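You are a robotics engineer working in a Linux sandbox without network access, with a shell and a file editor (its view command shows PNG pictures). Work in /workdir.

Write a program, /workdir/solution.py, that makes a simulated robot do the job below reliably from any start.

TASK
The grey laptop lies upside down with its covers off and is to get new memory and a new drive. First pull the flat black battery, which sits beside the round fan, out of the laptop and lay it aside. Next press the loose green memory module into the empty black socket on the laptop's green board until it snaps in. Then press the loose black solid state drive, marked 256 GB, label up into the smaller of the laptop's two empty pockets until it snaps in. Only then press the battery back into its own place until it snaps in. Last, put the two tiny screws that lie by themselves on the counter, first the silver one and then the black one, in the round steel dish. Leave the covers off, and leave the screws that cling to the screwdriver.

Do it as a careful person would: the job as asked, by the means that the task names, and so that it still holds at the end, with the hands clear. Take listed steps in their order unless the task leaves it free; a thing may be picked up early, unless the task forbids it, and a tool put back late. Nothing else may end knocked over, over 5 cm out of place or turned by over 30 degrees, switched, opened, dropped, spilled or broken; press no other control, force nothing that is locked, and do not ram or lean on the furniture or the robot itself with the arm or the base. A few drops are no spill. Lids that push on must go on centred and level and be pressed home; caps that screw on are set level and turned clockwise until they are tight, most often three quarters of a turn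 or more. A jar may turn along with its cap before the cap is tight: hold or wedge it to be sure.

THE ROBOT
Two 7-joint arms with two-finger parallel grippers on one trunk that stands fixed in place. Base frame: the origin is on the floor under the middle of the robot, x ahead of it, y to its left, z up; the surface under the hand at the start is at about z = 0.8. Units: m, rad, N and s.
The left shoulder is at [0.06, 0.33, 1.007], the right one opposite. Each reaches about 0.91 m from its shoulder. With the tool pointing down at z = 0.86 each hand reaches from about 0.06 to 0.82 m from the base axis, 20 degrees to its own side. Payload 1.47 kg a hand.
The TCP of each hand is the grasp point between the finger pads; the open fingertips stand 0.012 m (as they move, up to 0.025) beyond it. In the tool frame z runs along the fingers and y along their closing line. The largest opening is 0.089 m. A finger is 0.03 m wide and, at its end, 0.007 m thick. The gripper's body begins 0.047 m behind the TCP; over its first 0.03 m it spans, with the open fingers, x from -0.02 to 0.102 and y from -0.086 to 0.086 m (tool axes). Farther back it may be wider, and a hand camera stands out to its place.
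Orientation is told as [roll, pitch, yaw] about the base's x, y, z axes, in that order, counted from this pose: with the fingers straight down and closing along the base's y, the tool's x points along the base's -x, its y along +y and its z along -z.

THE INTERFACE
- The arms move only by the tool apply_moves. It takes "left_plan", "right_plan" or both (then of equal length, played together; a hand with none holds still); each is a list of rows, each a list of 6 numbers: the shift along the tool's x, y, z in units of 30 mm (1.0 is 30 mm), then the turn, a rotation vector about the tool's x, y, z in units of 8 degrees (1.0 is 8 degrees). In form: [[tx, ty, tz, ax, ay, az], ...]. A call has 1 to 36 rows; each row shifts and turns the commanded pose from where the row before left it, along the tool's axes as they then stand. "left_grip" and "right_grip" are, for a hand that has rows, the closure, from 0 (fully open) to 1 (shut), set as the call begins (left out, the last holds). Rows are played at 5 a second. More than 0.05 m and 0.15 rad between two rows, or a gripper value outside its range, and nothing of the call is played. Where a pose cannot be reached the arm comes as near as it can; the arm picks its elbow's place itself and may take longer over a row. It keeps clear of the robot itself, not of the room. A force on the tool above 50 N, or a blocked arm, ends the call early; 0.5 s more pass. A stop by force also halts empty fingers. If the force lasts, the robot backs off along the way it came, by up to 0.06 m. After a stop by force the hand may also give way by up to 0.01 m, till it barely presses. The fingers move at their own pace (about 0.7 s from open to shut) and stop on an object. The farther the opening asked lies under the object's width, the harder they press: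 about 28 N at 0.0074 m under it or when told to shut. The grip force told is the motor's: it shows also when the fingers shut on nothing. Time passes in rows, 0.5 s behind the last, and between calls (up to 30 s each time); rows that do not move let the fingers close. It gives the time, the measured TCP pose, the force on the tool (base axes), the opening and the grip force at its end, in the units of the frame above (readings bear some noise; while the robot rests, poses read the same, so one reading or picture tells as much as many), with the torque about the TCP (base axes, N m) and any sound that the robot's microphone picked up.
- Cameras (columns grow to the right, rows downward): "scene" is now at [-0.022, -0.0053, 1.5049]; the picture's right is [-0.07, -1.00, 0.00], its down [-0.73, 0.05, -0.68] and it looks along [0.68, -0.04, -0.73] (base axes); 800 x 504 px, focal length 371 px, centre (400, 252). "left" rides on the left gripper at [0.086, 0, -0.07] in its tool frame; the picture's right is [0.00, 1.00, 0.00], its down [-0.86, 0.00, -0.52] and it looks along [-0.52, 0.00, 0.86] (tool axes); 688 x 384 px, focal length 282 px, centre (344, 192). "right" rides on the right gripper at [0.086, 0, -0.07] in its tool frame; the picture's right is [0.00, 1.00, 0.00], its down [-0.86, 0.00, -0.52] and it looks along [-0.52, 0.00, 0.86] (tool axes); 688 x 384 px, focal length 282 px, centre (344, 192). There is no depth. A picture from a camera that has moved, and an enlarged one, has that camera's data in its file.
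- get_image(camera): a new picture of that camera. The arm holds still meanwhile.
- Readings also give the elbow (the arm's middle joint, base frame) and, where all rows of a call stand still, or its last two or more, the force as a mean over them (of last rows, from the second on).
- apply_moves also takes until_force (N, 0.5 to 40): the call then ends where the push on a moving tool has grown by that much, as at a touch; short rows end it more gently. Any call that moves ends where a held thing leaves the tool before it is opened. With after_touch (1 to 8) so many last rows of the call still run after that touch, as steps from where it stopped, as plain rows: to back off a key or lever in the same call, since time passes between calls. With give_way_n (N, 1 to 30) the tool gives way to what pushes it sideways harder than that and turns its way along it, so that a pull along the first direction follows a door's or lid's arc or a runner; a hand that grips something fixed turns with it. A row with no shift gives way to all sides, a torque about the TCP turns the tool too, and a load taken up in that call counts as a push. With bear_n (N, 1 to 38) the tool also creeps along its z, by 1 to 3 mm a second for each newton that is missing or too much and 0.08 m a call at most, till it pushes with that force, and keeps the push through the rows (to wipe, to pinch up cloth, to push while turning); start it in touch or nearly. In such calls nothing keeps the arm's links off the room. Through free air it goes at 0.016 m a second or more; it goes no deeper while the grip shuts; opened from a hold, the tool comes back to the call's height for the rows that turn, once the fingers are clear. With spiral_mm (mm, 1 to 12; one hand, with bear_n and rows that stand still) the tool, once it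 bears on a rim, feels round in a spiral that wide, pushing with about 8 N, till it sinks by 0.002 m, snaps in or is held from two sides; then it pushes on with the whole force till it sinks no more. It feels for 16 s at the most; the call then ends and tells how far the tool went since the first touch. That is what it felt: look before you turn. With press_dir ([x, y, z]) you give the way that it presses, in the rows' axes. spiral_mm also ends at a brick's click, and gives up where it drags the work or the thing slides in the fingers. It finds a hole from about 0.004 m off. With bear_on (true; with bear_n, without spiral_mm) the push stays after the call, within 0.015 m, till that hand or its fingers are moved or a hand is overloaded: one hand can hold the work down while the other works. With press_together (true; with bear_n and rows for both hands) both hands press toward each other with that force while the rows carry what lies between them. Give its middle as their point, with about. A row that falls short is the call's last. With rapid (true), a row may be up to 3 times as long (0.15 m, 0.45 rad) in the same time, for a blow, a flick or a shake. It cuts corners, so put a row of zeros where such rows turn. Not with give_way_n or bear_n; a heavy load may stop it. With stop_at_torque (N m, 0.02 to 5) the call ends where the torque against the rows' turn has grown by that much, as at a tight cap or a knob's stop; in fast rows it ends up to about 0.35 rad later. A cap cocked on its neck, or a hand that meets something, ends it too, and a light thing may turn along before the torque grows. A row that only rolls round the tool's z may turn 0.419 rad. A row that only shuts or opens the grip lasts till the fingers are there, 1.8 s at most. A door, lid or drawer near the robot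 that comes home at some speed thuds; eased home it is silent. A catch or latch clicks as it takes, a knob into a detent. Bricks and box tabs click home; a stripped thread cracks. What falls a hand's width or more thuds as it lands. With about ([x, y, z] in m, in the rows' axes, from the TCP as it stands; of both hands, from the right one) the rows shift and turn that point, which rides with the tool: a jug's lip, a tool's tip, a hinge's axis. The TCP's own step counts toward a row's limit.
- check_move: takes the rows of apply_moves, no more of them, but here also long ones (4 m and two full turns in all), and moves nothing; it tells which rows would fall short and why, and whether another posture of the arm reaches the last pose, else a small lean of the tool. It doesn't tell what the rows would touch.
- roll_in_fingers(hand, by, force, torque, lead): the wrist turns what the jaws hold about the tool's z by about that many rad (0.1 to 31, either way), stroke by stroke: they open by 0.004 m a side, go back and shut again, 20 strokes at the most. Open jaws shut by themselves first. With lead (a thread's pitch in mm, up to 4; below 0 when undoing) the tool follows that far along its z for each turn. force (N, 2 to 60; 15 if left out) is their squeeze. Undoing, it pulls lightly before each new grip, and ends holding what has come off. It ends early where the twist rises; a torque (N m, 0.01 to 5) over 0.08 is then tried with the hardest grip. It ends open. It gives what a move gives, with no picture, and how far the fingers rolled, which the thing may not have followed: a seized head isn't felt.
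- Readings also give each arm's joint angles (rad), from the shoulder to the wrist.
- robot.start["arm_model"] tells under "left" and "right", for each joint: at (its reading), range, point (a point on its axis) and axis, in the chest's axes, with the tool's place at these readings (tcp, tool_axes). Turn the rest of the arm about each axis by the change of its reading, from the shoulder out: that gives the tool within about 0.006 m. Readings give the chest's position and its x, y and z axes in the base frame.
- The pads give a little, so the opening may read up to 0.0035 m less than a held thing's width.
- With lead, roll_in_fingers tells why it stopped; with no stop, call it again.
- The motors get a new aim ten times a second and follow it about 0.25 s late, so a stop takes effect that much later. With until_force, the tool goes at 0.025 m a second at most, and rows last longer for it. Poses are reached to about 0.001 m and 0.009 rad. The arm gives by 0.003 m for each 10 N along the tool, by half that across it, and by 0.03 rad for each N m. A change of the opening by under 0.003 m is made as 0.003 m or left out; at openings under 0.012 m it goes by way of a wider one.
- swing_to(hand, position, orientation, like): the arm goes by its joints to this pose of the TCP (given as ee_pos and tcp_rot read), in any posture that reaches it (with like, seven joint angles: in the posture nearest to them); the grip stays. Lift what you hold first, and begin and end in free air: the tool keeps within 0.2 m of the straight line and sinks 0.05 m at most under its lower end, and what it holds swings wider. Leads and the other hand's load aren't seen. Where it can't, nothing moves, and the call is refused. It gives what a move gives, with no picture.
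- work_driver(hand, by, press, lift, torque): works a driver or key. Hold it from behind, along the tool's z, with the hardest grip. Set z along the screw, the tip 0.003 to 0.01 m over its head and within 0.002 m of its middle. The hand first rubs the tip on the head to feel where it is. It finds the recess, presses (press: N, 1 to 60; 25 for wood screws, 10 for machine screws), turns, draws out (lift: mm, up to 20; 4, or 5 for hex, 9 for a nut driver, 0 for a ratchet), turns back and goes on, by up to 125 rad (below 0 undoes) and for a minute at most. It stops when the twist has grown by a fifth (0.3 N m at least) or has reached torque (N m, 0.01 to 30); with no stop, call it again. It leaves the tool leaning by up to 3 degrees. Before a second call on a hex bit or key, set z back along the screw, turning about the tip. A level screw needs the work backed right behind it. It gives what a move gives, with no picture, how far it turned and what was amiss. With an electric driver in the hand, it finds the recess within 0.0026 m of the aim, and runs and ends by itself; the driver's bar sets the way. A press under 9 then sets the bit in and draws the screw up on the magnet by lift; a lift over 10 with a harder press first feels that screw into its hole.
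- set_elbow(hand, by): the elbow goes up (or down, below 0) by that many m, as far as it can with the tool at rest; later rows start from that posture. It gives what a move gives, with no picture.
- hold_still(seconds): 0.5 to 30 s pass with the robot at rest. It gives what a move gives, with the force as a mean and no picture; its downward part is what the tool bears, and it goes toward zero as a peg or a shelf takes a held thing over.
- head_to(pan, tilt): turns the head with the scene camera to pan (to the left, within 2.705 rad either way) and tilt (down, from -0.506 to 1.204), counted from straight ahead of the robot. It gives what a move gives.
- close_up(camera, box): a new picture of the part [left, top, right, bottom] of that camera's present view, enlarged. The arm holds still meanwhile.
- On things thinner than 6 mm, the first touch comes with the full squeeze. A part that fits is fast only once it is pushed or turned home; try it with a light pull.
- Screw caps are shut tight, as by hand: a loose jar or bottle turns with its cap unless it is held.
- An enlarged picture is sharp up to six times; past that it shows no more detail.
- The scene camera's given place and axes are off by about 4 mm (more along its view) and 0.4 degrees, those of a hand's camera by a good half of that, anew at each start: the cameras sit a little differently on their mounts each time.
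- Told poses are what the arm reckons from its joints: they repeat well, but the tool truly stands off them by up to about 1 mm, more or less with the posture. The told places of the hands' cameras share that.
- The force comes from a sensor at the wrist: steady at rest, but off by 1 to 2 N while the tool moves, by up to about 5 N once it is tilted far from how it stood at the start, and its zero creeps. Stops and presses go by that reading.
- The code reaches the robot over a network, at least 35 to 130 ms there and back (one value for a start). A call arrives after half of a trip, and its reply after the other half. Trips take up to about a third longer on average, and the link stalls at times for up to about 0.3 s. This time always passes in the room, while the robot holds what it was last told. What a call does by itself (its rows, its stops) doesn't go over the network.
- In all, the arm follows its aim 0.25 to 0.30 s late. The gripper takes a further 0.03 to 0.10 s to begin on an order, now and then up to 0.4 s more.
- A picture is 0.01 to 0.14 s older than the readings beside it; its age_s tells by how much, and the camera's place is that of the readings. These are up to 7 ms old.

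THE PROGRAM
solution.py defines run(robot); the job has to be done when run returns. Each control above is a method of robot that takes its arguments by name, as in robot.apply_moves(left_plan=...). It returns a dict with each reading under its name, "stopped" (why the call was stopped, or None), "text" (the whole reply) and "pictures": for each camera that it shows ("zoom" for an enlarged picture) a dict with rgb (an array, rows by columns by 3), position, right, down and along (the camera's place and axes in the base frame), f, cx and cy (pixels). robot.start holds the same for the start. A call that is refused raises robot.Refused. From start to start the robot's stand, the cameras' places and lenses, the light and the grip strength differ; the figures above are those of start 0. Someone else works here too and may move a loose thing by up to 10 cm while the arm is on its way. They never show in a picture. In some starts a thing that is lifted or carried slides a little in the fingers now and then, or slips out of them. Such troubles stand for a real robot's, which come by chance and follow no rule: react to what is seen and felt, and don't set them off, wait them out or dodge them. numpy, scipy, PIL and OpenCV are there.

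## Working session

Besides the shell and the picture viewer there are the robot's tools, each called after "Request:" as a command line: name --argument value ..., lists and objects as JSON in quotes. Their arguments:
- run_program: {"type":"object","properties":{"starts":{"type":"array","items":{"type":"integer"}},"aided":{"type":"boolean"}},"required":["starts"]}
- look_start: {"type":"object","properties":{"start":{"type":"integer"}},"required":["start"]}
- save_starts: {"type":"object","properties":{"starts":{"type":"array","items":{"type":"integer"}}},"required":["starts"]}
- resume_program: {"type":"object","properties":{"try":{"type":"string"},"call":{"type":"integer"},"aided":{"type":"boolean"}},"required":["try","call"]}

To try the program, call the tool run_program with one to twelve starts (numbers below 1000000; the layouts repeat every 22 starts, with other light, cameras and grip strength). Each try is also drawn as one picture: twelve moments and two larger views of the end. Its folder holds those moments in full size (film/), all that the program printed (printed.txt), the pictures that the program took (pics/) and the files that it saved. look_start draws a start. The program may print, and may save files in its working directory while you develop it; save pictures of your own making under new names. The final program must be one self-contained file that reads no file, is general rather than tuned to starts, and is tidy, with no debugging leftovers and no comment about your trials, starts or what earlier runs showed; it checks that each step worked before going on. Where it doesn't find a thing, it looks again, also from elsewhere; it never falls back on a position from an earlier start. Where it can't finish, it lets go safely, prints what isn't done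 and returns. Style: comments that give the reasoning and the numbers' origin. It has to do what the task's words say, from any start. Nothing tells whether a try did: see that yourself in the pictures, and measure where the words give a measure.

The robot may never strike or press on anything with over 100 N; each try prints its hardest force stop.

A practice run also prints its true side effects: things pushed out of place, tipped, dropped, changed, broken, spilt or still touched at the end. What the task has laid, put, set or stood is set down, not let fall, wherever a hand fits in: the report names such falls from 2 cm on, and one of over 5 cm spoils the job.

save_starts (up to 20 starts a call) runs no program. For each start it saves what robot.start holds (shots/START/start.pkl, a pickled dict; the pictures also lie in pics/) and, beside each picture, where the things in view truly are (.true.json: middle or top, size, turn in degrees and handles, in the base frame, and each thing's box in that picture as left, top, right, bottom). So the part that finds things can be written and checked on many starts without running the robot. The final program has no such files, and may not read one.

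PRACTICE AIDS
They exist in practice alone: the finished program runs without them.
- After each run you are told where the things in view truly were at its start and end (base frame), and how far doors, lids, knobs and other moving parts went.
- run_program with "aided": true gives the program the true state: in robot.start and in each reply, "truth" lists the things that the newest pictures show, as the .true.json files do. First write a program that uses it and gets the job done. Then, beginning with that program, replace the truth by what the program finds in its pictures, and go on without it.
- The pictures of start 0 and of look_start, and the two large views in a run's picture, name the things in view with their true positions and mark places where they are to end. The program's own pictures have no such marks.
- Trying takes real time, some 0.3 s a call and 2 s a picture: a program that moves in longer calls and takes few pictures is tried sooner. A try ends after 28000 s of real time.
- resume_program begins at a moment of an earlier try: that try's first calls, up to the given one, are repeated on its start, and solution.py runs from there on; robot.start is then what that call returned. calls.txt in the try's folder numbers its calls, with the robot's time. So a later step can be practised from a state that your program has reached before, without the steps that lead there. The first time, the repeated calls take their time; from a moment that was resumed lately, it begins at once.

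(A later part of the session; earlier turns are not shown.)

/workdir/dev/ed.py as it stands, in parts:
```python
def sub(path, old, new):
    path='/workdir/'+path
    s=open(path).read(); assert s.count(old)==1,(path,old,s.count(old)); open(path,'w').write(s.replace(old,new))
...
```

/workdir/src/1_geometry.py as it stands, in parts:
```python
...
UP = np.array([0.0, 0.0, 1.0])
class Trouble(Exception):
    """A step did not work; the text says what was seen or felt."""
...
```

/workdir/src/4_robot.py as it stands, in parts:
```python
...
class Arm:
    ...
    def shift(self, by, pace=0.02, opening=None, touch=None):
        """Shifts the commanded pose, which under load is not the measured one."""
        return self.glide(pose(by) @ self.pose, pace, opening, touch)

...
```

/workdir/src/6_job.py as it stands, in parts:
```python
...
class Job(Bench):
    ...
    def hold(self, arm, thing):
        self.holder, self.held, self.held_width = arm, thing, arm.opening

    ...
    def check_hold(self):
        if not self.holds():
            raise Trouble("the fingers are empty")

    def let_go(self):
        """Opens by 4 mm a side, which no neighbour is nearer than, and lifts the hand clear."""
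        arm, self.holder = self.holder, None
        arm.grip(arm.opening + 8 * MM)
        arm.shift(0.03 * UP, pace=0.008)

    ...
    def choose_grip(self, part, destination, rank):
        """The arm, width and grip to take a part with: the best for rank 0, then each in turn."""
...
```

```bash
cd /workdir && ls && wc -l src/*.py solution.py && cat src/6_job.py
```

```text
__pycache__
backup
dev
pics
runs
shots
solution.py
src
start0
    87 src/1_geometry.py
   261 src/2_pictures.py
   101 src/3_things.py
   175 src/4_robot.py
   240 src/5_bench.py
   482 src/6_job.py
  1346 solution.py
  2692 total


# ------------------------------------------------------------------ handling

class Job(Bench):
    """The steps of the job. Each begins by looking, so it can be taken again after any trouble."""

    def __init__(self, robot):
        super().__init__(robot)
        self.held, self.held_width, self.in_hand = None, 0.0, np.eye(4)
        self.screws, self.in_dish = [], []

    @staticmethod
    def lower(arm, hand, gap, beyond, touch=2.0):
        """Lines up this gap over a pose, then sinks at 2.5 mm/s; tells whether it touched.

        The arm stops 0.25 s late, which at that speed adds little more than 1 N.
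        """
        arm.move(raised(hand, gap), pace=0.01, within=0.5 * MM)
        return arm.shift(-(gap + beyond) * UP, pace=0.5 * MM, touch=touch)

    def hold(self, arm, thing):
        self.holder, self.held, self.held_width = arm, thing, arm.opening

    def holds(self):
        """Empty fingers close by 8 mm on a part and shut on a screw, whose shank reads 2 mm."""
        return self.holder is not None and self.holder.opening > max(self.held_width - 6 * MM, MM)

    def check_hold(self):
        if not self.holds():
            raise Trouble("the fingers are empty")

    def let_go(self):
        """Opens by 4 mm a side, which no neighbour is nearer than, and lifts the hand clear."""
        arm, self.holder = self.holder, None
        arm.grip(arm.opening + 8 * MM)
        arm.shift(0.03 * UP, pace=0.008)

    # -- the battery, the memory module and the drive

    def seat_of(self, part):
        return self.laptop.place @ part.seat

    def off_seat(self, part):
        """How far the part's worst corner lies beside its seat, and how far above it."""
        offsets = apply(inv(self.seat_of(part)) @ part.place, part.corners) - part.corners
        return norm(offsets[:, :2], axis=1).max(), offsets[:, 2].max()

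    def lies_on_seat(self, part):
        """Until it is pressed, a part rests on its catches, up to 3 mm high."""
        beside, above = self.off_seat(part)
        return beside < 4 * MM and above < 5 * MM

    def snapped(self):
        return self.link.heard.rfind("snap") > self.link.heard.rfind("pop")

    def glance(self, arm, part, guess):
        """Measures a part from where the hand is, between or under its fingers."""
        view = arm.picture(position_of(guess), part.span, with_fingers=True)
        place = self.sight(part, view, guess)
        if place is None:
            raise Trouble(f"the {part.name} is not where it should be")
        part.place = place

    def glance_at_laptop(self, arm):
        """Measures the laptop again, for it creeps when pressed; a strip of its board will do."""
        view = arm.picture(position_of(self.laptop.place), 0.25, with_fingers=True)
        place = self.sight(self.laptop, view, self.laptop.place, size=0, may_tilt=False, least_seen=0.1)
        if place is None or norm(position_of(place) - position_of(self.laptop.place)) > 4 * MM:
            hand = arm.pose
            self.find(self.laptop)
            self.go(arm, hand)
        else:
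            self.laptop.place = place

    def choose_grip(self, part, destination, rank):
        """The arm, width and grip to take a part with: the best for rank 0, then each in turn."""
        choices = []
        for width, grip in part.grips():
            # The open fingers' outer corners: 4.5 mm of play and 7.5 mm of finger a side.
            fingers = [(x, side * (width / 2 + 0.012), 0) for x in (-0.012, 0.012) for side in (-1, 1)]
            if self.room(position_of(part.place)) > 0 > self.room(apply(part.place @ grip, fingers)).min():
                continue
            ways = []
            for way in (grip, grip @ turned(np.pi)):
                hands = [part.place @ way, destination @ way]
                # The camera's housing stands out 0.1 m and has to point away from a helping hand.
                if self.steadier and apart(apply(hands[0], (-0.1, 0, 0)), self.steadier.tips) < 0.1:
                    continue
                ways += [(max(map(arm.strain, hands)), arm, width, way) for arm in self.arms
                         if arm is not self.steadier and all(map(arm.reaches, hands))
                         and arm.underside(hands[0]) > self.counter + CASE_TOP + 5 * MM]
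            if ways:
                choices.append(min(ways, key=lambda way: way[0])[1:])
        if not choices:
            raise Trouble(f"no hand can get at the {part.name}")
        return choices[rank % len(choices)]

    def take(self, part, destination):
        """Grips a part that has just been found and lifts it free."""
        part.misses += 1
        arm, width, grip = self.choose_grip(part, destination, part.misses - 1)
        opening = width + 9 * MM
        self.go(arm, part.place @ grip @ pose(0.035 * UP), opening)
        self.glance(arm, part, part.place)
        hand, at_rest = part.place @ grip, arm.force[2]
        # The tips sink by this much as they close. On the counter they feel for its surface,
        # so as to catch a thin card's edge without pinching the soft mat under it.
        sink = finger_reach(width) - finger_reach(opening)
        on_counter = part.place[2, 3] - part.size[2] < self.counter + 4 * MM
        spare = max(part.size[2] - part.bite, 0) if on_counter else 0
        arm.move(hand @ pose(part.bite * UP), pace=0.01, within=0.5 * MM)
        depth = part.bite + (sink + spare + 3 * MM if on_counter else 0)
        if arm.shift(-depth * hand[:3, 2], pace=0.5 * MM, touch=2):
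            height = (inv(hand) @ arm.pose)[2, 3] + sink + spare
            # 1 mm of its edge will do to lift a loose part, but not to pull one out of its seat.
            if part.bite - height < (1 if on_counter else 2.5) * MM:
                raise Trouble(f"a finger lands on something beside the {part.name}")
            hand = hand @ pose(height * UP)
        arm.move(hand, pace=0.003, within=0.5 * MM)
        # 8 mm under the width gives the full squeeze, and empty fingers stay off the surface.
        if abs(arm.grip(width - 8 * MM) - width) > 3 * MM:
            arm.grip(opening)
            raise Trouble(f"the fingers miss the {part.name}")
        self.hold(arm, part)
        self.in_hand = inv(arm.pose) @ part.place
        # The edges of the laptop and the dish overhang, so a part there is first drawn clear.
        outline = apply(part.place, part.corners)
        if on_counter and self.room(outline).min() < 3 * MM:
            away = max(circle(0.015), key=lambda way: self.room(outline + way).min())
            arm.shift(away + MM * UP, pace=0.003)
        self.pull_up(arm, at_rest)
        part.misses = 0
        self.check_hold()

    def pull_up(self, arm, at_rest):
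        """Lifts the held part by 15 mm. A seat lets go at 35 N at the most, and under that pull
        this arm and the one on the laptop give by 40 mm between them."""
        rise, pull = 0.0, 0.0
        while pull < 36 and rise < (0.045 if self.steadier and pull > 4 else 0.015):
            arm.shift(5 * MM * UP, pace=0.003)
            rise, pull = rise + 5 * MM, at_rest - arm.force[2]
        if pull > 4:
            arm.shift(-rise * UP, pace=0.003)
            self.let_go()
            raise Trouble(f"the {self.held.name} does not come free")

    def carry(self, part, destination):
        """Carries the held part low and level to over a place, and sees how it now sits."""
        arm = self.holder
        here = position_of(arm.pose @ self.in_hand)
        way = np.linspace(here, position_of(destination), 20)
        by_dish = apart(way, position_of(self.dish.place)).min() < DISH_RADIUS + 0.075
        level = (DISH_TOP if by_dish else CASE_TOP) + 8 * MM + part.size[2]
        for point, yaw in [(here, yaw_of(arm.pose @ self.in_hand)), (way[-1], yaw_of(destination))]:
            arm.move(pose(self.at_level(point, level), (0, 0, yaw)) @ inv(self.in_hand), pace=0.02)
        self.check_hold()
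        self.glance(arm, part, arm.pose @ self.in_hand)
        self.in_hand = inv(arm.pose) @ part.place

    def set_down(self, part, destination, highest):
        """Lowers the held part till it touches, at most so high over the place, and lets go."""
        arm, hand = self.holder, destination @ inv(self.in_hand)
        touched = self.lower(arm, hand, highest + 2 * MM, 5 * MM)
        if not touched or arm.pose[2, 3] - hand[2, 3] > highest:
            raise Trouble(f"the {part.name} does not come to rest at the height of its place")
        part.place = destination
        self.let_go()
        self.glance(arm, part, destination)

    def touch_down(self, arm, tips, opening=0.0):
        """Rests the fingertips, posed like that, on what lies there."""
        hand = tips @ pose(finger_reach(opening) * UP)
        if norm(position_of(arm.pose) - position_of(hand)) > 0.06:
            self.go(arm, raised(hand, 0.025))
        arm.move(raised(hand, 0.025))
        arm.grip(opening)
        # A tilt brings a finger's corner, 12 mm from its middle, down first.
        if not self.lower(arm, hand, 3 * MM + 0.012 * tilt_of(hand), 6 * MM):
            raise Trouble("the fingers find nothing to press on")

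    def slide(self, arm, part):
        """Drags a part toward its seat, by 30 mm at the most, with a fingertip on each half of it."""
        self.touch_down(arm, min(part.place, part.place @ turned(np.pi), key=arm.strain), part.size[1] / 2)
        start, seat = levelled(part.place), self.seat_of(part)
        way = (position_of(seat) - position_of(start)) * (1, 1, 0)
        end = pose(position_of(start) + way * min(1, 0.03 / (norm(way) + MM)), angles_of(seat))
        # 2.5 mm more bear on it with about 4 N.
        arm.shift(-2.5 * MM * UP)
        arm.glide(end @ inv(start) @ arm.pose, pace=MM)
        arm.shift(0.03 * UP, pace=0.008)
        self.glance(arm, part, end)
        self.glance_at_laptop(arm)

    def press_home(self, arm, part):
        """Presses a part that lies on its seat till it snaps; push fits take 35 N at the most.

        A step of 1.5 mm adds about 3 N. Under load the arm springs outward and would shove the
        laptop along, so each step also takes back the drift and yields 0.3 mm to each newton
        from the side.
        """
        self.touch_down(arm, pose(apply(part.place, (part.press_x, 0, 0)), (0, 0, yaw_of(arm.pose))))
        anchor, total = position_of(arm.pose), np.zeros(3)
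        while not self.snapped() and arm.force[2] < 37 and total[2] > -0.03:
            sideways = 0.7 * (anchor - position_of(arm.pose)) + 0.3 * MM * arm.force
            step = np.array([*np.clip(sideways[:2], -1.5 * MM, 1.5 * MM), -1.5 * MM])
            arm.shift(step)
            total += step
        arm.shift(-total, pace=0.004)
        arm.shift(0.025 * UP)
        arm.grip(0.08)
        self.glance(arm, part, self.seat_of(part))
        self.glance_at_laptop(arm)

    def steady_laptop(self):
        """Rests one hand on the laptop, which weighs less than the battery's catch holds."""
        spot = apply(self.laptop.place, STEADYING_SPOT)
        toward = position_of(self.battery.place) - spot
        arm = min(self.arms, key=lambda arm: arm.shoulder @ toward)
        # Its camera points away from the battery, and it leans away to leave the other hand room.
        self.touch_down(arm, pose(spot, (0, -0.3, np.arctan2(toward[1], toward[0]))))
        self.steadier = arm

    def take_battery_out(self):
        battery = self.battery
        if self.holder is None:
            self.find(self.laptop)
            if battery.place is None:
                battery.place = self.seat_of(battery)
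            self.find(battery)
            if self.lies_on_seat(battery):
                self.steady_laptop()
            arm = self.other(self.steadier) if self.steadier else self.nearer(position_of(battery.place))
            self.take(battery, self.free_place(battery, arm))
        if self.steadier:
            self.steadier.shift(0.05 * UP, pace=0.01)
        aside = self.free_place(battery, self.holder)
        self.carry(battery, aside)
        # From here on the place counts as taken, by the battery or by what kept it from lying flat.
        grid, corners = self.chart
        corners[apart(grid.points(), position_of(aside)) < 0.03] = np.nan
        self.set_down(battery, aside, highest=5 * MM)
        self.steadier = None

    def fit_in(self, part):
        if self.holder is None:
            self.find(self.laptop)
            self.find(part)
            if self.snapped() and self.lies_on_seat(part):
                return
            # Close to its seat a part leaves the fingers little room and is slid there;
            # from farther off it is lifted. After three misses the other way gets its turn.
            close, other_way = self.off_seat(part)[0] < 12 * MM, part.misses // 3 % 2
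            if close == other_way or self.off_case(position_of(part.place)) > 0:
                self.take(part, self.seat_of(part))
            else:
                part.misses += 1
        arm = self.holder or self.nearer(position_of(part.place))
        if self.holder is not None:
            self.carry(part, self.seat_of(part))
            self.glance_at_laptop(arm)
            # The drive's pocket has no room for fingers: they meet its walls 8 mm over the seat.
            self.set_down(part, self.seat_of(part), highest=(10 if part is self.drive else 5) * MM)
        for _ in range(2):
            if not self.snapped() and self.off_seat(part)[0] > 2.5 * MM:
                self.slide(arm, part)
        if not self.lies_on_seat(part):
            raise Trouble(f"the {part.name} lies beside its seat")
        if not self.snapped():
            self.press_home(arm, part)
        if not (self.snapped() and self.lies_on_seat(part)):
            raise Trouble(f"the {part.name} has not snapped in")

    # -- the screws

    def tell_screws_apart(self):
        """Finds both loose screws; the silver one is about twice as bright as the black one."""
        self.screws = []
        for screw in self.loose_screws(self.chart, self.screws):
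            self.screws.append(screw)
            if len(self.screws) == 2:
                self.screws.sort(key=lambda screw: -screw.brightness)
                self.in_dish = self.screws_in_dish()
                return
        self.find(self.dish)
        self.chart = self.chart_area(*self.work_area(), distance=0.26)
        raise Trouble("fewer than two loose screws are to be seen")

    def find_screw(self, screw):
        """Looks for a screw where it was, around there, then all over; tells whether it is found."""
        others = [other for other in self.screws if other is not screw]
        found = self.room(screw.point) > 0 and self.screw_at(screw.point)
        for area, distance in [((screw.point, np.array([0.24, 0.24])), 0.24), (self.work_area(), 0.32)]:
            found = found or next(self.loose_screws(self.chart_area(*area, distance), others), None)
        if found:
            screw.point = found.point
        return bool(found)

    def pose_in_dish(self, arm):
        """The hand pose for setting a screw on the dish's floor, or None if it is out of reach."""
        middle = self.at_level(position_of(self.dish.place), DISH_FLOOR)
        # 25 mm from the middle the fingers clear the wall; they keep 28 mm from the other screw.
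        points = [middle + offset for offset in circle(0.025)]
        free = [point for point in points if all(apart(point, screw) > 0.028 for screw in self.in_dish)]
        return arm.leaning_to(min(free or points, key=lambda point: apart(point, arm.shoulder)))

    @staticmethod
    def centre_on(arm, screw):
        """Brings an upright screw midway between the fingertips, which rest on the counter.

        A screw that stands in the mat cannot slide: a finger that met it 1 mm before the other
        would tip it and jam. The tips stay down, for 1.5 mm higher they may ride over its head.
        """
        plane = pose(screw.point, (0, 0, yaw_of(arm.pose)))
        offset, across = off_middle(arm.picture(screw.point, 0.03, with_fingers=True), plane), plane[:3, 1]
        if offset is None:
            return
        aim = arm.tips + offset * across
        # The joints move in jerks of about 1 mm, so what is near enough grows from try to try.
        for near_enough in np.linspace(0.3, 0.7, 16) * MM:
            aside, above = (aim - arm.tips) @ across, (aim - arm.tips) @ UP
            if max(abs(aside), abs(above)) < near_enough:
                return
            arm.shift(0.7 * (aside * across + above * UP))
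        raise Trouble("the fingers do not settle around the screw")

    def pinch(self, screw):
        """Picks a screw off the counter, with the fingers turned to where they have room."""
        opening = 17 * MM
        fingers = [(x, y, 0) for x in (-0.013, 0, 0.013) for y in (-0.022, 0, 0.022)]
        # Where room is short, the screw is taken 8 mm off the fingers' middle, near their edge.
        hands = [pose(self.at_level(screw.point, finger_reach(opening)), (0, 0, yaw)) @ pose((x, 0, 0))
                 for yaw in yaw_of(self.laptop.place) + np.arange(8) * np.pi / 4 for x in (0, 8 * MM, -8 * MM)]

        def cost(way):
            arm, hand = way
            room = min(self.room(apply(hand, fingers)).min(), 0.01)
            return arm.strain(hand) - 50 * room + 20 * apart(position_of(hand), screw.point)

        ways = sorted(((arm, hand) for arm in self.arms for hand in hands
                       if arm.reaches(hand) and self.pose_in_dish(arm) is not None), key=cost)[:4]
        if not ways:
            raise Trouble("no hand reaches both the screw and the dish")
        arm, hand = ways[screw.misses % len(ways)]
        screw.misses += 1
        self.go(arm, raised(hand, 0.035), opening)
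        # The mat adds 2 mm to the counter; a touch any higher is on the screw or on something else.
        if not self.lower(arm, hand, 10 * MM, 4 * MM) or arm.tips[2] > self.counter + 4 * MM:
            raise Trouble("the fingers do not come down on the counter beside the screw")
        self.centre_on(arm, screw)
        if not MM < arm.grip(0) < 9 * MM:
            raise Trouble("the fingers miss the screw")
        self.hold(arm, screw)
        screw.misses, screw.lifted = 0, True
        arm.move(raised(hand, DISH_TOP + 3 * MM), pace=0.008)
        self.check_hold()

    def way_round(self, start, end):
        """The shortest way that keeps beside the laptop, where a lost screw could do harm."""
        corners = [apply(self.laptop.place, (*(CASE_MIDDLE + (CASE_SIZE / 2 + 0.045) * side), 0))
                   for side in [(1, 1), (1, -1)]]
        ways = [[start, *via, end] for via in [[], corners[:1], corners[1:], corners, corners[::-1]]]
        margin = min(0.02, self.off_case(start) - 2 * MM, self.off_case(end) - 2 * MM)
        return next((way for way in ways
                     if self.off_case(np.linspace(way[:-1], way[1:], 30)).min() > margin), ways[0])[1:]

    def set_in_dish(self, screw):
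        arm = self.holder
        for point in self.way_round(arm.tips, position_of(self.dish.place))[:-1]:
            hand = arm.leaning_to(self.at_level(point, DISH_TOP + 3 * MM))
            if hand is not None:
                arm.move(hand, pace=0.02)
        for _ in range(2):
            hand, expected = self.pose_in_dish(arm), self.dish.place
            if hand is None:
                raise Trouble("the dish is out of reach")
            # The screw's end and a leaning finger's corner hang up to 7 mm under the tips' middle.
            over = raised(hand, DISH_TOP - DISH_FLOOR + 12 * MM)
            away = self.at_level(arm.tips, 0) - self.at_level(position_of(expected), 0)
            if norm(away) > DISH_RADIUS + 0.05:
                arm.move(pose(away / norm(away) * 0.1 - 9 * MM * UP) @ over, pace=0.02)
            arm.travel(over, over[2, 3], pace=0.02)
            self.check_hold()
            place = self.sight(self.dish, arm.picture(position_of(expected), 0.3, with_fingers=True), expected)
            if place is not None and apart(position_of(place), position_of(expected)) < 10 * MM:
                break
            self.find(self.dish)
            self.in_dish = [apply(self.dish.place @ inv(expected), point) for point in self.in_dish]
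        if not self.lower(arm, hand, 12 * MM, 5 * MM) or arm.pose[2, 3] > hand[2, 3] + 10 * MM:
            raise Trouble("the fingers do not come down on the floor of the dish")
        screw.point, screw.released = arm.tips, self.holds()
        self.let_go()

    def has_arrived(self, screw):
        """Whether the dish shows one screw more than before, or one where this one was let go."""
        points = self.screws_in_dish()
        arrived = len(points) > len(self.in_dish) or (
            screw.released and any(apart(point, screw.point) < 12 * MM for point in points))
        if arrived:
            self.in_dish = points
        return arrived

    def clear_away(self, number):
        screw = self.screws[number]
        if self.holder is None:
            if screw.lifted and self.has_arrived(screw):
                return
            if not self.find_screw(screw):
                if not screw.released:
                    raise Trouble("the screw is nowhere to be seen")
                # Let go on the dish's floor and nowhere on the counter, it has rolled out of view.
                self.in_dish.append(screw.point)
                return
            self.pinch(screw)
        self.set_in_dish(screw)
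        if not self.has_arrived(screw):
            raise Trouble("the screw does not show in the dish")

    # -- after trouble

    def recover(self):
        """Notes where a thing left the fingers, and lifts the hands off whatever they touch."""
        if self.holder is not None and not self.holds():
            if isinstance(self.held, Screw):
                self.held.point = self.holder.tips
            else:
                last = self.holder.pose @ self.in_hand
                self.held.place = pose(self.at_level(position_of(last), self.held.level), (0, 0, yaw_of(last)))
            self.holder = None
        self.steadier = None
        for arm in self.arms:
            rise = self.counter + DISH_TOP + 3 * MM - arm.tips[2]
            if rise > 0:
                if arm is not self.holder and arm.force[2] < 3:
                    arm.grip(arm.opening + 9 * MM)
                arm.shift(rise * UP, pace=0.008)

    def persist(self, step, tries=14):
        """Takes a step till it has worked; the last trouble is passed on."""
        self.link.heard = ""
        for number in range(tries):
            try:
                if number:
                    self.recover()
                return step()
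            except Trouble:
                if number == tries - 1:
                    raise

    def finish(self):
        """Sets down whatever is still held, right under the hand, and takes the hands away."""
        self.recover()
        if self.holder is not None:
            self.holder.shift((self.counter - self.holder.tips[2]) * UP, pace=MM, touch=3)
            self.let_go()
        for arm in self.arms:
            self.park(arm)


def run(robot):
    job = Job(robot)
    steps = [
        ("find the laptop and the dish", job.survey),
        ("take the battery out", job.take_battery_out),
        ("fit the memory module", lambda: job.fit_in(job.module)),
        ("fit the drive", lambda: job.fit_in(job.drive)),
        ("put the battery back", lambda: job.fit_in(job.battery)),
        ("find the two screws", job.tell_screws_apart),
        ("put the silver screw in the dish", lambda: job.clear_away(0)),
        ("put the black screw in the dish", lambda: job.clear_away(1)),
    ]
    try:
        while steps:
            job.persist(steps[0][1])
            steps.pop(0)
        print("All steps are done.")
    except Trouble as trouble:
        print(f"Stopped, as {trouble}. Not done: {'; '.join(name for name, _ in steps)}.")
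    try:
        job.persist(job.finish, tries=3)
    except Trouble as trouble:
        print(f"The hands are not back at rest, as {trouble}.")
```

```bash
cd /workdir && cat src/5_bench.py
```

```text
# ------------------------------------------------------------------ looking

class Bench:
    """Finds the things on the counter and keeps track of where they are."""

    def __init__(self, robot):
        self.link = Link(robot)
        self.arms = [Arm(self.link, "right", -1), Arm(self.link, "left", 1)]
        self.counter = 0.8      # as told, until it is measured
        self.laptop, self.dish = the_laptop(), the_dish()
        self.battery, self.module, self.drive = the_battery(), the_module(), the_drive()
        self.holder = None      # the arm that holds something
        self.steadier = None    # the arm that holds the laptop down
        self.chart = None       # the grid of the counter and its corner map

    def other(self, arm):
        return self.arms[1 - self.arms.index(arm)]

    def nearer(self, point):
        return min(self.arms, key=lambda arm: apart(arm.shoulder, point))

    def at_level(self, point, level):
        return np.array([point[0], point[1], self.counter + level])

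    def off_case(self, points):
        """How far points lie outside the laptop's outline; below 0 inside."""
        inside = apply(inv(self.laptop.place), points)[..., :2] - CASE_MIDDLE
        return (abs(inside) - CASE_SIZE / 2).max(-1)

    def room(self, points):
        """How far points lie from the laptop and the dish."""
        return np.minimum(self.off_case(points), apart(points, position_of(self.dish.place)) - DISH_RADIUS)

    def travel(self, arm, hand, opening=None):
        # At this height the fingertips pass 20 mm over the dish, the tallest thing.
        arm.travel(hand, self.counter + DISH_TOP + 0.045, opening=opening)

    def park(self, arm):
        """Takes a hand out to its side, clear of the work and of the head's view."""
        rest = pose((0.3, 0.55 * arm.side, self.counter + 0.2), (0, 0, np.pi))
        if norm(position_of(arm.pose) - position_of(rest)) > 0.02:
            self.travel(arm, rest)

    def go(self, arm, hand, opening=None):
        if self.other(arm) is not self.steadier:
            self.park(self.other(arm))
        self.travel(arm, hand, opening)

    def look(self, point, distance, span, yaw=None, lean=0.0, aside=0.0, arm=None):
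        """A hand's view of a point from above; it leans more where the arm falls short."""
        arm = arm or self.holder or self.nearer(point)
        outward = arm.bearing(point) + np.pi
        # Half a turn shows the same; with the camera outward the arm reaches farthest.
        yaws = [outward] if yaw is None else [outward + wrapped(2 * (yaw - outward)) / 2, outward]
        for more in (0, 0.2, 0.4, 0.6):
            for heading in yaws:
                hand = arm.viewpoint(point, distance, heading, lean + more) @ pose((0, aside, 0))
                if arm.reaches(hand):
                    self.go(arm, hand)
                    return arm.picture(point, span)
        raise Trouble("a place to look at is out of reach")

    def look_around(self, point, distance, span, turn=0.0):
        """Four views of a point, from above and from three sides about 0.4 rad off."""
        sides = apply(turned(turn), [(0.25, -0.4, 0), (0.25, 0.4, 0), (-0.35, 0, 0), (0, 0, 0)])
        return [self.look(point, distance, span, lean=lean, aside=aside * distance) for lean, aside, _ in sides]

    def sweep(self, middle, size, distance=0.32):
        """Views all over an area, half a picture apart, so that each spot is in about four."""
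        spacing = np.array([0.31, 0.5]) * distance
        xs, ys = (middle[i] + np.linspace(-0.5, 0.5, round(size[i] / spacing[i]) + 1) * size[i]
                  for i in (0, 1))
        for row, y in enumerate(ys):
            for x in xs[::-1] if row % 2 else xs:
                point = self.at_level((x, y), 0)
                if x > 0.2 and apart(self.nearer(point).shoulder, point) < 0.85:
                    yield self.look(point, distance, 0.72 * distance, yaw=0)

    def work_area(self):
        """Middle and size of the counter's part beside and behind the laptop that the hands reach."""
        middle = (0.45, 0) if self.laptop.place is None else apply(self.laptop.place, (*CASE_MIDDLE, 0))
        return self.at_level((middle[0] + 0.09, middle[1]), 0), np.array([0.4, 1.12])

    def wide_views(self, thing):
        """Ever wider looks: over where a thing was, from the head, then all over by hand."""
        if thing.place is not None:
            yield self.look(position_of(thing.place), 0.36, 0.4)
        if self.holder is None:
            for arm in self.arms:
                self.park(arm)
        for pan in (0, -0.55, 0.55):
            # Enlarged twice and tilted so, the picture runs from 0.25 to 1.05 m ahead.
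            self.link.call("head_to", pan=pan, tilt=0.92)
            rows, columns = self.link.robot.start["pictures"]["scene"]["rgb"].shape[:2]
            box = [columns // 4, rows // 4, 3 * columns // 4, 3 * rows // 4]
            yield View(self.link.call("close_up", camera="scene", box=box)["pictures"]["zoom"])
        if self.holder is None:
            yield from self.sweep(*self.work_area(), distance=0.4)

    def sight(self, thing, view, guess, size=0.04, turn=0.26, **options):
        """The thing's pose if the view shows it near the guess, else None."""
        start = thing.face.search(view, guess, size, turn) if size else guess
        place, score = thing.face.fit(view, start, **options)
        if score < thing.enough or abs(place[2, 3] - guess[2, 3]) > 0.05 or tilt_of(place) > 1:
            return None
        # A tilt under 1.5 degrees is within the error of a single view.
        return levelled(place) if tilt_of(place) < 0.026 else place

    def guesses(self, thing):
        if thing.place is not None:
            yield levelled(thing.place)
        for view in self.wide_views(thing):
            # This area holds all that either hand can reach ahead of the robot.
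            guess = thing.face.search(view, pose(self.at_level((0.55, 0), thing.level)), np.array([0.7, 1.5]))
            if thing.face.fit(view, guess, may_tilt=False)[1] > 0.85 * thing.enough:
                yield guess

    def find(self, thing):
        """Finds a thing, wherever it has got to, and measures it from right above."""
        options = {"turn": np.pi, "may_tilt": thing is not self.laptop}
        distance = 0.27 if thing is self.dish else 0.2
        for guess in self.guesses(thing):
            if apart(self.nearer(position_of(guess)).shoulder, position_of(guess)) > 0.9:
                continue
            for _ in range(3):
                view = self.look(position_of(guess), distance, thing.span, yaw_of(guess))
                place = self.sight(thing, view, guess, size=0.07, **options)
                if place is None:
                    break
                if apart(position_of(place), position_of(guess)) < 8 * MM:
                    thing.place = place
                    thing.face.learn(view, place)
                    return
                guess = levelled(place)
        raise Trouble(f"the {thing.name} is nowhere to be seen")

    def calibrate(self, arm):
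        """Finds how the camera sits on a hand: from all sides the board must be in one place."""
        board, sightings = self.laptop.place, []
        outward = arm.bearing(position_of(board)) + np.pi
        for distance, turn, lean in [(0.2, 0, 0), (0.34, 0, 0), (0.22, 1.5, 0.5), (0.22, 1.5, -0.4),
                                     (0.22, 0, -0.4), (0.22, -1.5, -0.4), (0.22, -1.5, 0.5)]:
            view = self.look(position_of(board), distance, self.laptop.span, outward + turn, lean, arm=arm)
            place = self.sight(self.laptop, view, board, turn=0)
            if place is None:
                raise Trouble("the laptop's board is not where it was")
            sightings.append((view.told, inv(view.camera) @ place))
        marks = np.array([(x, y, 0) for x in (-0.045, 0.045) for y in (-0.06, 0.06)])
        usual_error = np.array([3, 3, 6, 4, 4, 4]) * MM     # of a mount, in m and rad

        def unpack(values):
            return pose(values[:3], values[3:6]), board @ pose(values[6:9], (0, 0, values[9]))

        def misfit(values):
            """In units of 0.5 mm, by which the arm's own reckoning is off."""
            mount, place = unpack(values)
            errors = [values[:6] / usual_error]
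            for told, relative in sightings:
                seen, due = apply(relative, marks), apply(inv(told @ mount) @ place, marks)
                errors.append((seen - due * seen[:, 2:] / due[:, 2:])[:, :2].ravel() / (0.5 * MM))
            return np.concatenate(errors)

        result = least_squares(misfit, np.zeros(10), x_scale=MM)
        if np.std(result.fun) > 2:
            raise Trouble("the views of the board disagree")
        arm.mount, self.laptop.place = unpack(result.x)
        self.counter = self.laptop.place[2, 3] - BOARD_LEVEL

    def chart_area(self, middle, size, distance=0.32):
        grid = Grid(pose(self.at_level(middle, SCREW_MIDDLE)), size + 0.06, distance / 400)
        return grid, corner_map(list(self.sweep(middle, size, distance)), grid)

    def survey(self):
        self.find(self.laptop)
        for arm in self.arms:
            self.calibrate(arm)
        self.find(self.dish)
        self.chart = self.chart_area(*self.work_area())

    def free_place(self, part, arm):
        """The clear place on the counter that is nearest to a part's seat."""
        grid, corners = self.chart
        points, seat = grid.points(), self.laptop.place @ part.seat
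        # Grain stays under 5 on the map and a screw reaches 10; what is unseen counts as taken.
        taken = np.where(self.room(points) < 0, 5, np.nan_to_num(np.maximum(corners - 5, 0), nan=5))
        # 45 mm stay free at its sides, for the fingers, and 30 mm at its ends.
        rows, columns = np.int32((part.size[:2] + (0.09, 0.06)) / grid.step)
        # One screw in that area weighs as much as half a metre more to go.
        cost = 50 * cv2.blur(np.float32(taken), (columns, rows)) + apart(points, position_of(seat))
        # Glass does not show, but level with the laptop's far half there is surely counter.
        depth = points[..., 0] - apply(self.laptop.place, (*CASE_MIDDLE, 0))[0]
        cost[(depth < 0.02) | (depth > CASE_SIZE[0] / 2) | (apart(points, arm.shoulder) > 0.62)] = np.inf
        return pose(self.at_level(grid.point(peak(-cost)), part.size[2]), (0, 0, yaw_of(seat)))

    @staticmethod
    def specks(grid, corners, allowed, most):
        """The spots of a corner map that stand out most from all within 8 to 16 mm of them."""
        corners = np.float32(np.nan_to_num(corners) * allowed)
        scores = corners / (cv2.dilate(corners, ring(8 * MM, 16 * MM, grid.step)) + 0.5)
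        points = grid.points()
        for _ in range(most):
            if scores.max() < 1.4:
                return
            point = points[peak(scores)]
            scores[apart(points, point) < 12 * MM] = 0
            yield point

    def screw_at(self, point):
        """The screw that lies by itself on the counter at a point, or None."""
        point, views = self.at_level(point, SCREW_MIDDLE), []
        # Edges under the glass may meet beside it in four views, but hardly in eight.
        for turn in (0, 0.8):
            views += self.look_around(point, 0.19, 0.075, turn)
            found = lone_speck(views, point)
            if found:
                return Screw(*found)
        return None

    def loose_screws(self, chart, known):
        """The screws that a chart shows, other than the known ones, each checked from close by."""
        grid, corners = chart
        for point in self.specks(grid, corners, self.room(grid.points()) > 6 * MM, most=8):
            if all(apart(point, screw.point) > 10 * MM for screw in known):
                screw = self.screw_at(point)
                if screw:
                    yield screw

    def screws_in_dish(self):
        """Where screws lie on the floor of the dish."""
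        self.find(self.dish)
        middle = self.at_level(position_of(self.dish.place), DISH_FLOOR + 2 * MM)
        grid = Grid(pose(middle), 0.13, 0.5 * MM)
        breaks = np.min([ray_breaks(view, grid) for view in self.look_around(middle, 0.25, 0.15)], 0)
        floor = norm(grid.offsets(), axis=0) < DISH_FLOOR_RADIUS
        # The bare floor stays within 0.7 grey levels a cell of its grain, and a screw adds over 2.
        spots = np.uint8(floor & (breaks > np.median(breaks[floor]) + 1.3))
        middles = cv2.connectedComponentsWithStats(cv2.dilate(spots, ring(0, 2 * MM, grid.step)))[3]
        return [grid.point((row, column)) for column, row in middles[1:]]
```

```bash
cd /workdir && cat dev/ed.py && python - <<'EOF'
import sys
sys.path.insert(0,'dev')
from ed import sub
p='src/6_job.py'
sub(p,'''        part.misses += 1
        arm, width, grip = self.choose_grip(part, destination, part.misses - 1)
''','''        rank = part.misses
        part.misses += 1
        arm, width, grip = self.choose_grip(part, destination, rank)
''')
sub(p,'''        self.hold(arm, part)
        self.in_hand = inv(arm.pose) @ part.place
        # The edges''','''        self.hold(arm, part)
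        self.in_hand, part.misses = inv(arm.pose) @ part.place, 0
        # The edges''')
sub(p,'''        self.pull_up(arm, at_rest)
        part.misses = 0
        self.check_hold()

    def pull_up(self, arm, at_rest):
        """Lifts the held part by 15 mm. A seat lets go at 35 N at the most, and under that pull
        this arm and the one on the laptop give by 40 mm between them."""
''','''        if not self.pull_up(arm, at_rest):
            self.let_go()
            part.misses = rank + 1
            raise Trouble(f"the {part.name} does not come free")
        self.check_hold()

    def pull_up(self, arm, at_rest):
        """Lifts the held part by 15 mm and tells whether it came; if not, the pull is taken back.

        A seat lets go at 35 N at the most, and under that pull this arm and the one on the
        laptop give by 40 mm between them.
        """
''')
sub(p,'''            arm.shift(-rise * UP, pace=0.003)
            self.let_go()
            raise Trouble(f"the {self.held.name} does not come free")
''','''            arm.shift(-rise * UP, pace=0.003)
        return pull <= 4
''')
sub('src/5_bench.py','most=8):','most=12):')
EOF
cat src/1_geometry.py src/3_things.py src/4_robot.py
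```

```text
def sub(path, old, new):
    path='/workdir/'+path
    s=open(path).read(); assert s.count(old)==1,(path,old,s.count(old)); open(path,'w').write(s.replace(old,new))
def between(path, start, end, new):
    path='/workdir/'+path
    s=open(path).read(); assert s.count(start)==1,(start,s.count(start)); i=s.index(start); j=s.index(end,i+1)
    open(path,'w').write(s[:i]+new+s[j:])
"""Fits new memory and a new drive into an opened laptop and clears two screws away."""
import cv2
import numpy as np
from numpy.linalg import inv, norm
from scipy.optimize import least_squares
from scipy.spatial.transform import Rotation

MM = 0.001
UP = np.array([0.0, 0.0, 1.0])


class Trouble(Exception):
    """A step did not work; the text says what was seen or felt."""


# ------------------------------------------------------------------ geometry

def pose(position=(0, 0, 0), angles=(0, 0, 0)):
    """The 4 x 4 transform of a position and of roll, pitch and yaw."""
    transform = np.eye(4)
    transform[:3, :3] = Rotation.from_euler("xyz", angles).as_matrix()
    transform[:3, 3] = position
    return transform


def position_of(transform):
    return transform[:3, 3].copy()


def angles_of(transform):
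    return Rotation.from_matrix(transform[:3, :3]).as_euler("xyz")


def yaw_of(transform):
    return angles_of(transform)[2]


def tilt_of(transform):
    return np.arccos(np.clip(transform[2, 2], -1, 1))


def turned(yaw):
    return pose(angles=(0, 0, yaw))


def raised(transform, height):
    return pose(height * UP) @ transform


def levelled(transform):
    return pose(position_of(transform), (0, 0, yaw_of(transform)))


def apply(transform, points):
    return np.asarray(points, float) @ transform[:3, :3].T + transform[:3, 3]


def wrapped(angle):
    return (angle + np.pi) % (2 * np.pi) - np.pi


def apart(one, other):
    """The distance of two points as seen from above."""
    return norm((np.asarray(one) - other)[..., :2], axis=-1)


def circle(radius):
    """Twelve points around the origin."""
    return [apply(turned(hour * np.pi / 6), (radius, 0, 0)) for hour in range(12)]


class Grid:
    """Square cells around the origin of a plane; rows run along its x, columns along its y."""

    def __init__(self, plane, size, step):
        self.plane, self.step = plane, step
        self.shape = tuple(2 * int(side / step / 2) + 1 for side in np.broadcast_to(size, 2))
        self.corner = -step * (np.array(self.shape) // 2)

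    def offsets(self):
        return self.corner[:, None, None] + self.step * np.indices(self.shape)

    def points(self):
        return apply(self.plane, np.dstack([*self.offsets(), np.zeros(self.shape)]))

    def point(self, cell):
        return apply(self.plane, [*(self.corner + self.step * np.array(cell)), 0])


# ------------------------------------------------------------------ the things
# Sizes and markings are measured on the things, with x across and y along each of them.
# The laptop's frame is the middle of its board, x from the socket toward the battery.
# A part's frame is the middle of its top, turned the way it sits in the laptop.

BLACK, GREY, PRINT, WHITE = (50, 50, 50), (85, 85, 88), (160, 160, 160), (230, 230, 230)
TEAL, GREEN, GOLD, CREAM = (55, 125, 110), (55, 120, 80), (170, 155, 65), (200, 198, 155)

# Heights over the counter.
BOARD_LEVEL, CASE_TOP, DISH_FLOOR, DISH_TOP, SCREW_MIDDLE = np.array([15, 23, 15.5, 43, 3.5]) * MM
CASE_MIDDLE, CASE_SIZE = np.array([44.3, 69.2]) * MM, np.array([246, 344]) * MM
# Bare floor of the larger pocket, as near to the battery as a second hand finds room.
STEADYING_SPOT = np.array([94, 129, -2]) * MM
DISH_RADIUS, DISH_FLOOR_RADIUS = 73 * MM, 47 * MM


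class Thing:
    """What a thing looks like and where it was last seen."""

    def __init__(self, name, face, level, span, enough):
        """level: of its face over the counter; span: what a close look has to take in;
        enough: the least score of its face that counts, midway from chance to a true match."""
        self.name, self.face, self.level, self.span, self.enough = name, face, level, span, enough
        self.place = None


class Part(Thing):
    """A thing that snaps into the laptop; all in mm."""

    def __init__(self, name, face, size, seat, bite, axis=0, grip_x=0, press_x=0):
        """bite: how far the fingertips reach under its top; axis: the side that they close on
        to seat it; grip_x and press_x: how far off its middle they hold it and press it."""
        # It is sought 8 mm up, midway between lying on the counter and lying in the laptop.
        super().__init__(name, face, (size[2] + 8) * MM, (size[0] + 45) * MM, enough=0.6)
        self.size, self.seat, self.bite = np.array(size) * MM, pose(np.array(seat) * MM), bite * MM
        self.axis, self.grip_x, self.press_x = axis, grip_x * MM, press_x * MM
        self.corners = self.size * [(x, y, 0) for x in (-0.5, 0.5) for y in (-0.5, 0.5)]
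        self.misses = 0

    def grips(self):
        """The widths and hand poses by which it can be held, the best first."""
        sides = [(0, (0, share * self.size[1])) for share in (0, 0.22, -0.22)]
        ends = [(1, (self.grip_x, 0))] if self.axis == 1 else []
        return [(self.size[axis], pose((*offset, finger_reach(self.size[axis]) - self.bite),
                                       (0, 0, (1 - axis) * np.pi / 2)))
                for axis, offset in ends + sides]


class Screw:
    def __init__(self, point, brightness):
        self.point, self.brightness = point, brightness
        self.misses, self.lifted, self.released = 0, False, False


def the_laptop():
    # The sketch leaves out the board's many specks and tracks, so it scores low.
    face = Face((130, 190), GREY, [
        (-60.3, 60.3, -90.3, 90.3, TEAL),
        (-43.8, -25.7, -17, 35.3, BLACK), (-55.5, -49.5, -26.5, 45, BLACK),     # socket
        (-15.5, 4.5, -71.8, -59.3, BLACK), (-3.6, 12.5, -28.6, -12.5, BLACK),   # chips
        (-10.8, -0.8, 49.2, 59.4, BLACK), (25, 39, 57.2, 71.3, BLACK),
        (23.4, 49.6, 3.2, 35.4, PRINT)], coarse=4)                              # heat spreader
    return Thing("laptop", face, BOARD_LEVEL, span=0.15, enough=0.24)


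def the_battery():
    small_print = [(x, x + 1.7, y, 46.3, PRINT) for x, y in
                   [(-19.5, -45.2), (-15.8, -45.9), (-12.2, -39.6), (-8.5, -41.2), (-4.7, -40.8)]]
    ratings = [(2.4, 7, y0, y1, PRINT) for y0, y1 in [(-28.5, -10.1), (-6.1, 23.5), (27, 45.2)]]
    title = [(13.4, 18.5, -9.1, 19.9, PRINT), (13.4, 18.5, 23, 45.4, PRINT)]
    face = Face((52, 107), BLACK, small_print + ratings + title, coarse=1.6)
    return Part("battery", face, size=(56, 110, 8.5), seat=(93.3, 26.6, 6.7), bite=5)


def the_module():
    # The label and the chips stand 1.4 mm over the green card, so only they are fitted.
    face = Face((30, 67), GREEN, [
        (-15, -12, -32, 32, GOLD), (-6, 8, -29.5, 29.5, BLACK), (-5.5, 7.5, -22, 22, WHITE),
        (1, 6.4, -19.9, -2.4, PRINT), (-3.7, -0.9, -19, -2.2, PRINT),
        (3, 5.6, 1, 20, PRINT), (-3.2, -0.7, 3, 20, PRINT)], coarse=1.3, flat=(19, 64))
    # It is held by its ends, away from the contacts and from the socket's bar.
    return Part("memory module", face, size=(30, 67.6, 4), seat=(-33.3, 9.1, 6.3), bite=5,
                axis=1, grip_x=3)


def the_drive():
    small_print = [(x, x + 1.7, y, 39.2, PRINT) for x, y in
                   [(-24.7, 4.1), (-20.9, 11.4), (-16.9, 5.3), (-13, 3.5)]]
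    face = Face((65, 95), BLACK, small_print + [
        (-26.3, -10.3, -32.9, -4.5, WHITE), (-22.1, -12.6, -28.8, -7.9, PRINT),     # bar code
        (-0.3, 26.2, -34.7, -5.4, CREAM),                                           # sticker
        (0.5, 13.6, 16, 37.5, PRINT), (0.5, 13.6, -1.7, 12, PRINT),                 # 256 GB
        (-6.6, -3.1, -10.6, 38.2, PRINT), (18.4, 22.4, 1, 38.5, PRINT)], coarse=2.2)
    # Its pocket is at the laptop's very edge; a push farther in cannot tip the laptop.
    return Part("drive", face, size=(70, 100, 7), seat=(-33.9, 153.8, 5), bite=4.5, press_x=8)


def the_dish():
    return Thing("dish", Rim(DISH_RADIUS), DISH_TOP, span=0.2, enough=0.45)


# ------------------------------------------------------------------ the robot

FULLY_OPEN = 88.7 * MM


def finger_reach(opening):
    """How far the fingertips stand beyond the TCP; they swing on an arc (measured, in mm)."""
    return MM * np.interp(opening / MM, [0, 13, 27, 40, 53, 62, 71, 80, 88.7],
                          [24.6, 25.4, 25.3, 24.3, 22.6, 20.8, 18.4, 15.9, 12.1])


class Link:
    """The robot's controls, its latest readings and all that it has heard."""

    def __init__(self, robot):
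        self.robot, self.readings, self.heard = robot, dict(robot.start), ""

    def call(self, control, **arguments):
        try:
            reply = getattr(self.robot, control)(**arguments)
        except self.robot.Refused as refusal:
            raise Trouble(f"{control} was refused: {refusal}") from refusal
        self.readings.update(reply)
        self.heard += str(reply.get("heard") or "")
        return reply


class Arm:
    """One arm with its gripper and camera.

    A hand pose is the TCP's position with the told roll, pitch and yaw, so its z points up
    the fingers, its y along their closing line, and the camera sits on its -x side.
    """

    TO_TOOL = np.array([-1, 1, -1])
    # The fingers fill the picture from 0.125 rad under its axis on. The middle of the free
    # part above them looks 0.28 rad ahead of the fingers' direction.
    FINGER_LINE, GAZE = 0.125, 0.28

    def __init__(self, link, name, side):
        self.link, self.name, self.side = link, name, side
        self.shoulder = np.array([0.06, 0.33 * side, 1.007])
        self.lens = link.robot.start["pictures"][name]
        self.camera = inv(self.pose) @ View(self.lens).told
        self.mount = np.eye(4)

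    def reading(self, name):
        return np.array(self.link.readings[f"{self.name}_{name}"], float)

    @property
    def pose(self):
        return pose(self.reading("ee_pos"), self.reading("tcp_rot"))

    @property
    def opening(self):
        return float(self.reading("grip_width"))

    @property
    def force(self):
        return self.reading("wrist_force")

    @property
    def tips(self):
        return apply(self.pose, -finger_reach(self.opening) * UP)

    def bearing(self, point):
        return np.arctan2(point[1] - self.shoulder[1], point[0] - self.shoulder[0])

    def twist(self, hand):
        """The last joint's angle: it is mid-range with the camera 3 rad round from the shoulder."""
        return wrapped(yaw_of(hand) - self.bearing(position_of(hand)) - 3.0 * self.side)

    def stretch(self, hand):
        """How much of its 0.635 m the arm needs to the wrist, 0.247 m up and 0.076 m in from the TCP."""
        wrist = apply(hand, 0.247 * UP) - self.shoulder
        outward = wrist - hand[:3, 2] * (wrist @ hand[:3, 2])
        return norm(wrist - 0.076 * outward / norm(outward)) / 0.635

    def underside(self, hand):
        """The lowest point of the gripper's body, which a tilt brings down; sizes as told."""
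        corners = [(x, y, 0.047) for x, half in [(0.02, 0.086), (-0.102, 0.04)] for y in (-half, half)]
        return apply(hand, corners)[:, 2].min()

    def reaches(self, hand):
        return self.stretch(hand) < 0.985 and abs(self.twist(hand)) < 2.8

    def strain(self, hand):
        return self.stretch(hand) + 0.05 * abs(self.twist(hand))

    def leaning_to(self, tips):
        """The most upright hand pose that brings the fingertips to a point, or None."""
        hands = (pose(tips, (0, lean, self.bearing(tips) + np.pi)) @ pose(finger_reach(0) * UP)
                 for lean in np.arange(0, 0.75, 0.05))
        return next((hand for hand in hands if self.reaches(raised(hand, 0.04))), None)

    def play(self, poses, opening=None, touch=None):
        """Plays the steps between the poses; tells whether a touch of that many N ended them."""
        steps = [inv(before) @ after for before, after in zip(poses, poses[1:])]
        rows = [np.r_[position_of(step) * self.TO_TOOL / 0.03,
                      Rotation.from_matrix(step[:3, :3]).as_rotvec(degrees=True) * self.TO_TOOL / 8
                      ].tolist() for step in steps]
        options = {} if touch is None else {"until_force": touch}
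        if opening is not None:
            options[f"{self.name}_grip"] = float(np.clip(1 - opening / FULLY_OPEN, 0, 1))
        for first in range(0, len(rows), 36):
            options[f"{self.name}_plan"] = rows[first:first + 36]
            stop = self.link.call("apply_moves", **options)["stopped"]
            if stop and "as much as was asked" in stop:
                return True
            if stop:
                raise Trouble(stop)
        return False

    def glide(self, target, pace=0.04, opening=None, touch=None):
        """Goes straight to a pose, so many m a row, turning the way that the wrist can."""
        start, end = position_of(self.pose), position_of(target)
        angles = angles_of(self.pose)
        joint = self.side * self.reading("joint angles")[6]
        turn = angles_of(target) - angles
        if abs(wrapped(turn[2])) < 0.3 and norm(end - start) < 0.1:
            turn[2] = wrapped(turn[2])
        else:
            turn[2] = (self.twist(target) - joint - wrapped(self.twist(self.pose) - joint)
                       + self.bearing(end) - self.bearing(start))
        # A row may turn by 0.15 rad at most.
        rows = int(max(norm(end - start) / pace, norm(turn) / 0.13)) + 1
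        return self.play([pose(start + share * (end - start), angles + share * turn)
                          for share in np.linspace(0, 1, rows + 1)], opening, touch)

    def move(self, target, pace=0.04, opening=None, within=4 * MM):
        """Glides until the hand is there; the joints stick by about 1 mm, which repeats make up."""
        for _ in range(4):
            self.glide(target, pace, opening)
            if norm(position_of(self.pose) - position_of(target)) < within:
                break

    def shift(self, by, pace=0.02, opening=None, touch=None):
        """Shifts the commanded pose, which under load is not the measured one."""
        return self.glide(pose(by) @ self.pose, pace, opening, touch)

    def grip(self, opening):
        """Sets the fingers and gives their opening; a jolt halts them, so they get a second call."""
        try:
            self.play([self.pose] * 4, opening)
        except Trouble:
            self.play([self.pose] * 4, opening)
        return self.opening

    def travel(self, target, height, pace=0.04, opening=None):
        """Goes up, across with the TCP no lower than that height, and down."""
        if self.pose[2, 3] < height - 3 * MM:
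            self.shift((height - self.pose[2, 3]) * UP, pace)
        self.move(raised(target, max(height - target[2, 3], 0)), pace, opening)
        if target[2, 3] < height:
            self.move(target, pace)

    def viewpoint(self, point, distance, yaw, lean=0.0):
        """The hand pose from which the camera gazes down at a point, leaning by that angle."""
        hand = pose(angles=(0, self.GAZE + lean, yaw))
        gaze = np.array([np.sin(self.GAZE), 0, -np.cos(self.GAZE)])
        hand[:3, 3] = point - apply(hand, position_of(self.camera) + distance * gaze)
        return hand

    def picture(self, point, span, with_fingers=False):
        """A view so enlarged that this span around the point fills its height."""
        full = np.array(self.lens["rgb"].shape[1::-1])
        seen = apply(inv(self.pose @ self.camera @ self.mount), point)
        half = full / 2 * np.clip(span * self.lens["f"] / seen[2] / full[1], 1 / 6, 0.9)
        middle = [self.lens["cx"], self.lens["cy"]] + self.lens["f"] * seen[:2] / seen[2]
        middle = np.clip(middle, half, full - half)
        box = [int(edge) for edge in (*(middle - half), *(middle + half))]
        reply = self.link.call("close_up", camera=self.name, box=box)
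        return View(reply["pictures"]["zoom"], self.mount, np.inf if with_fingers else self.FINGER_LINE)
```

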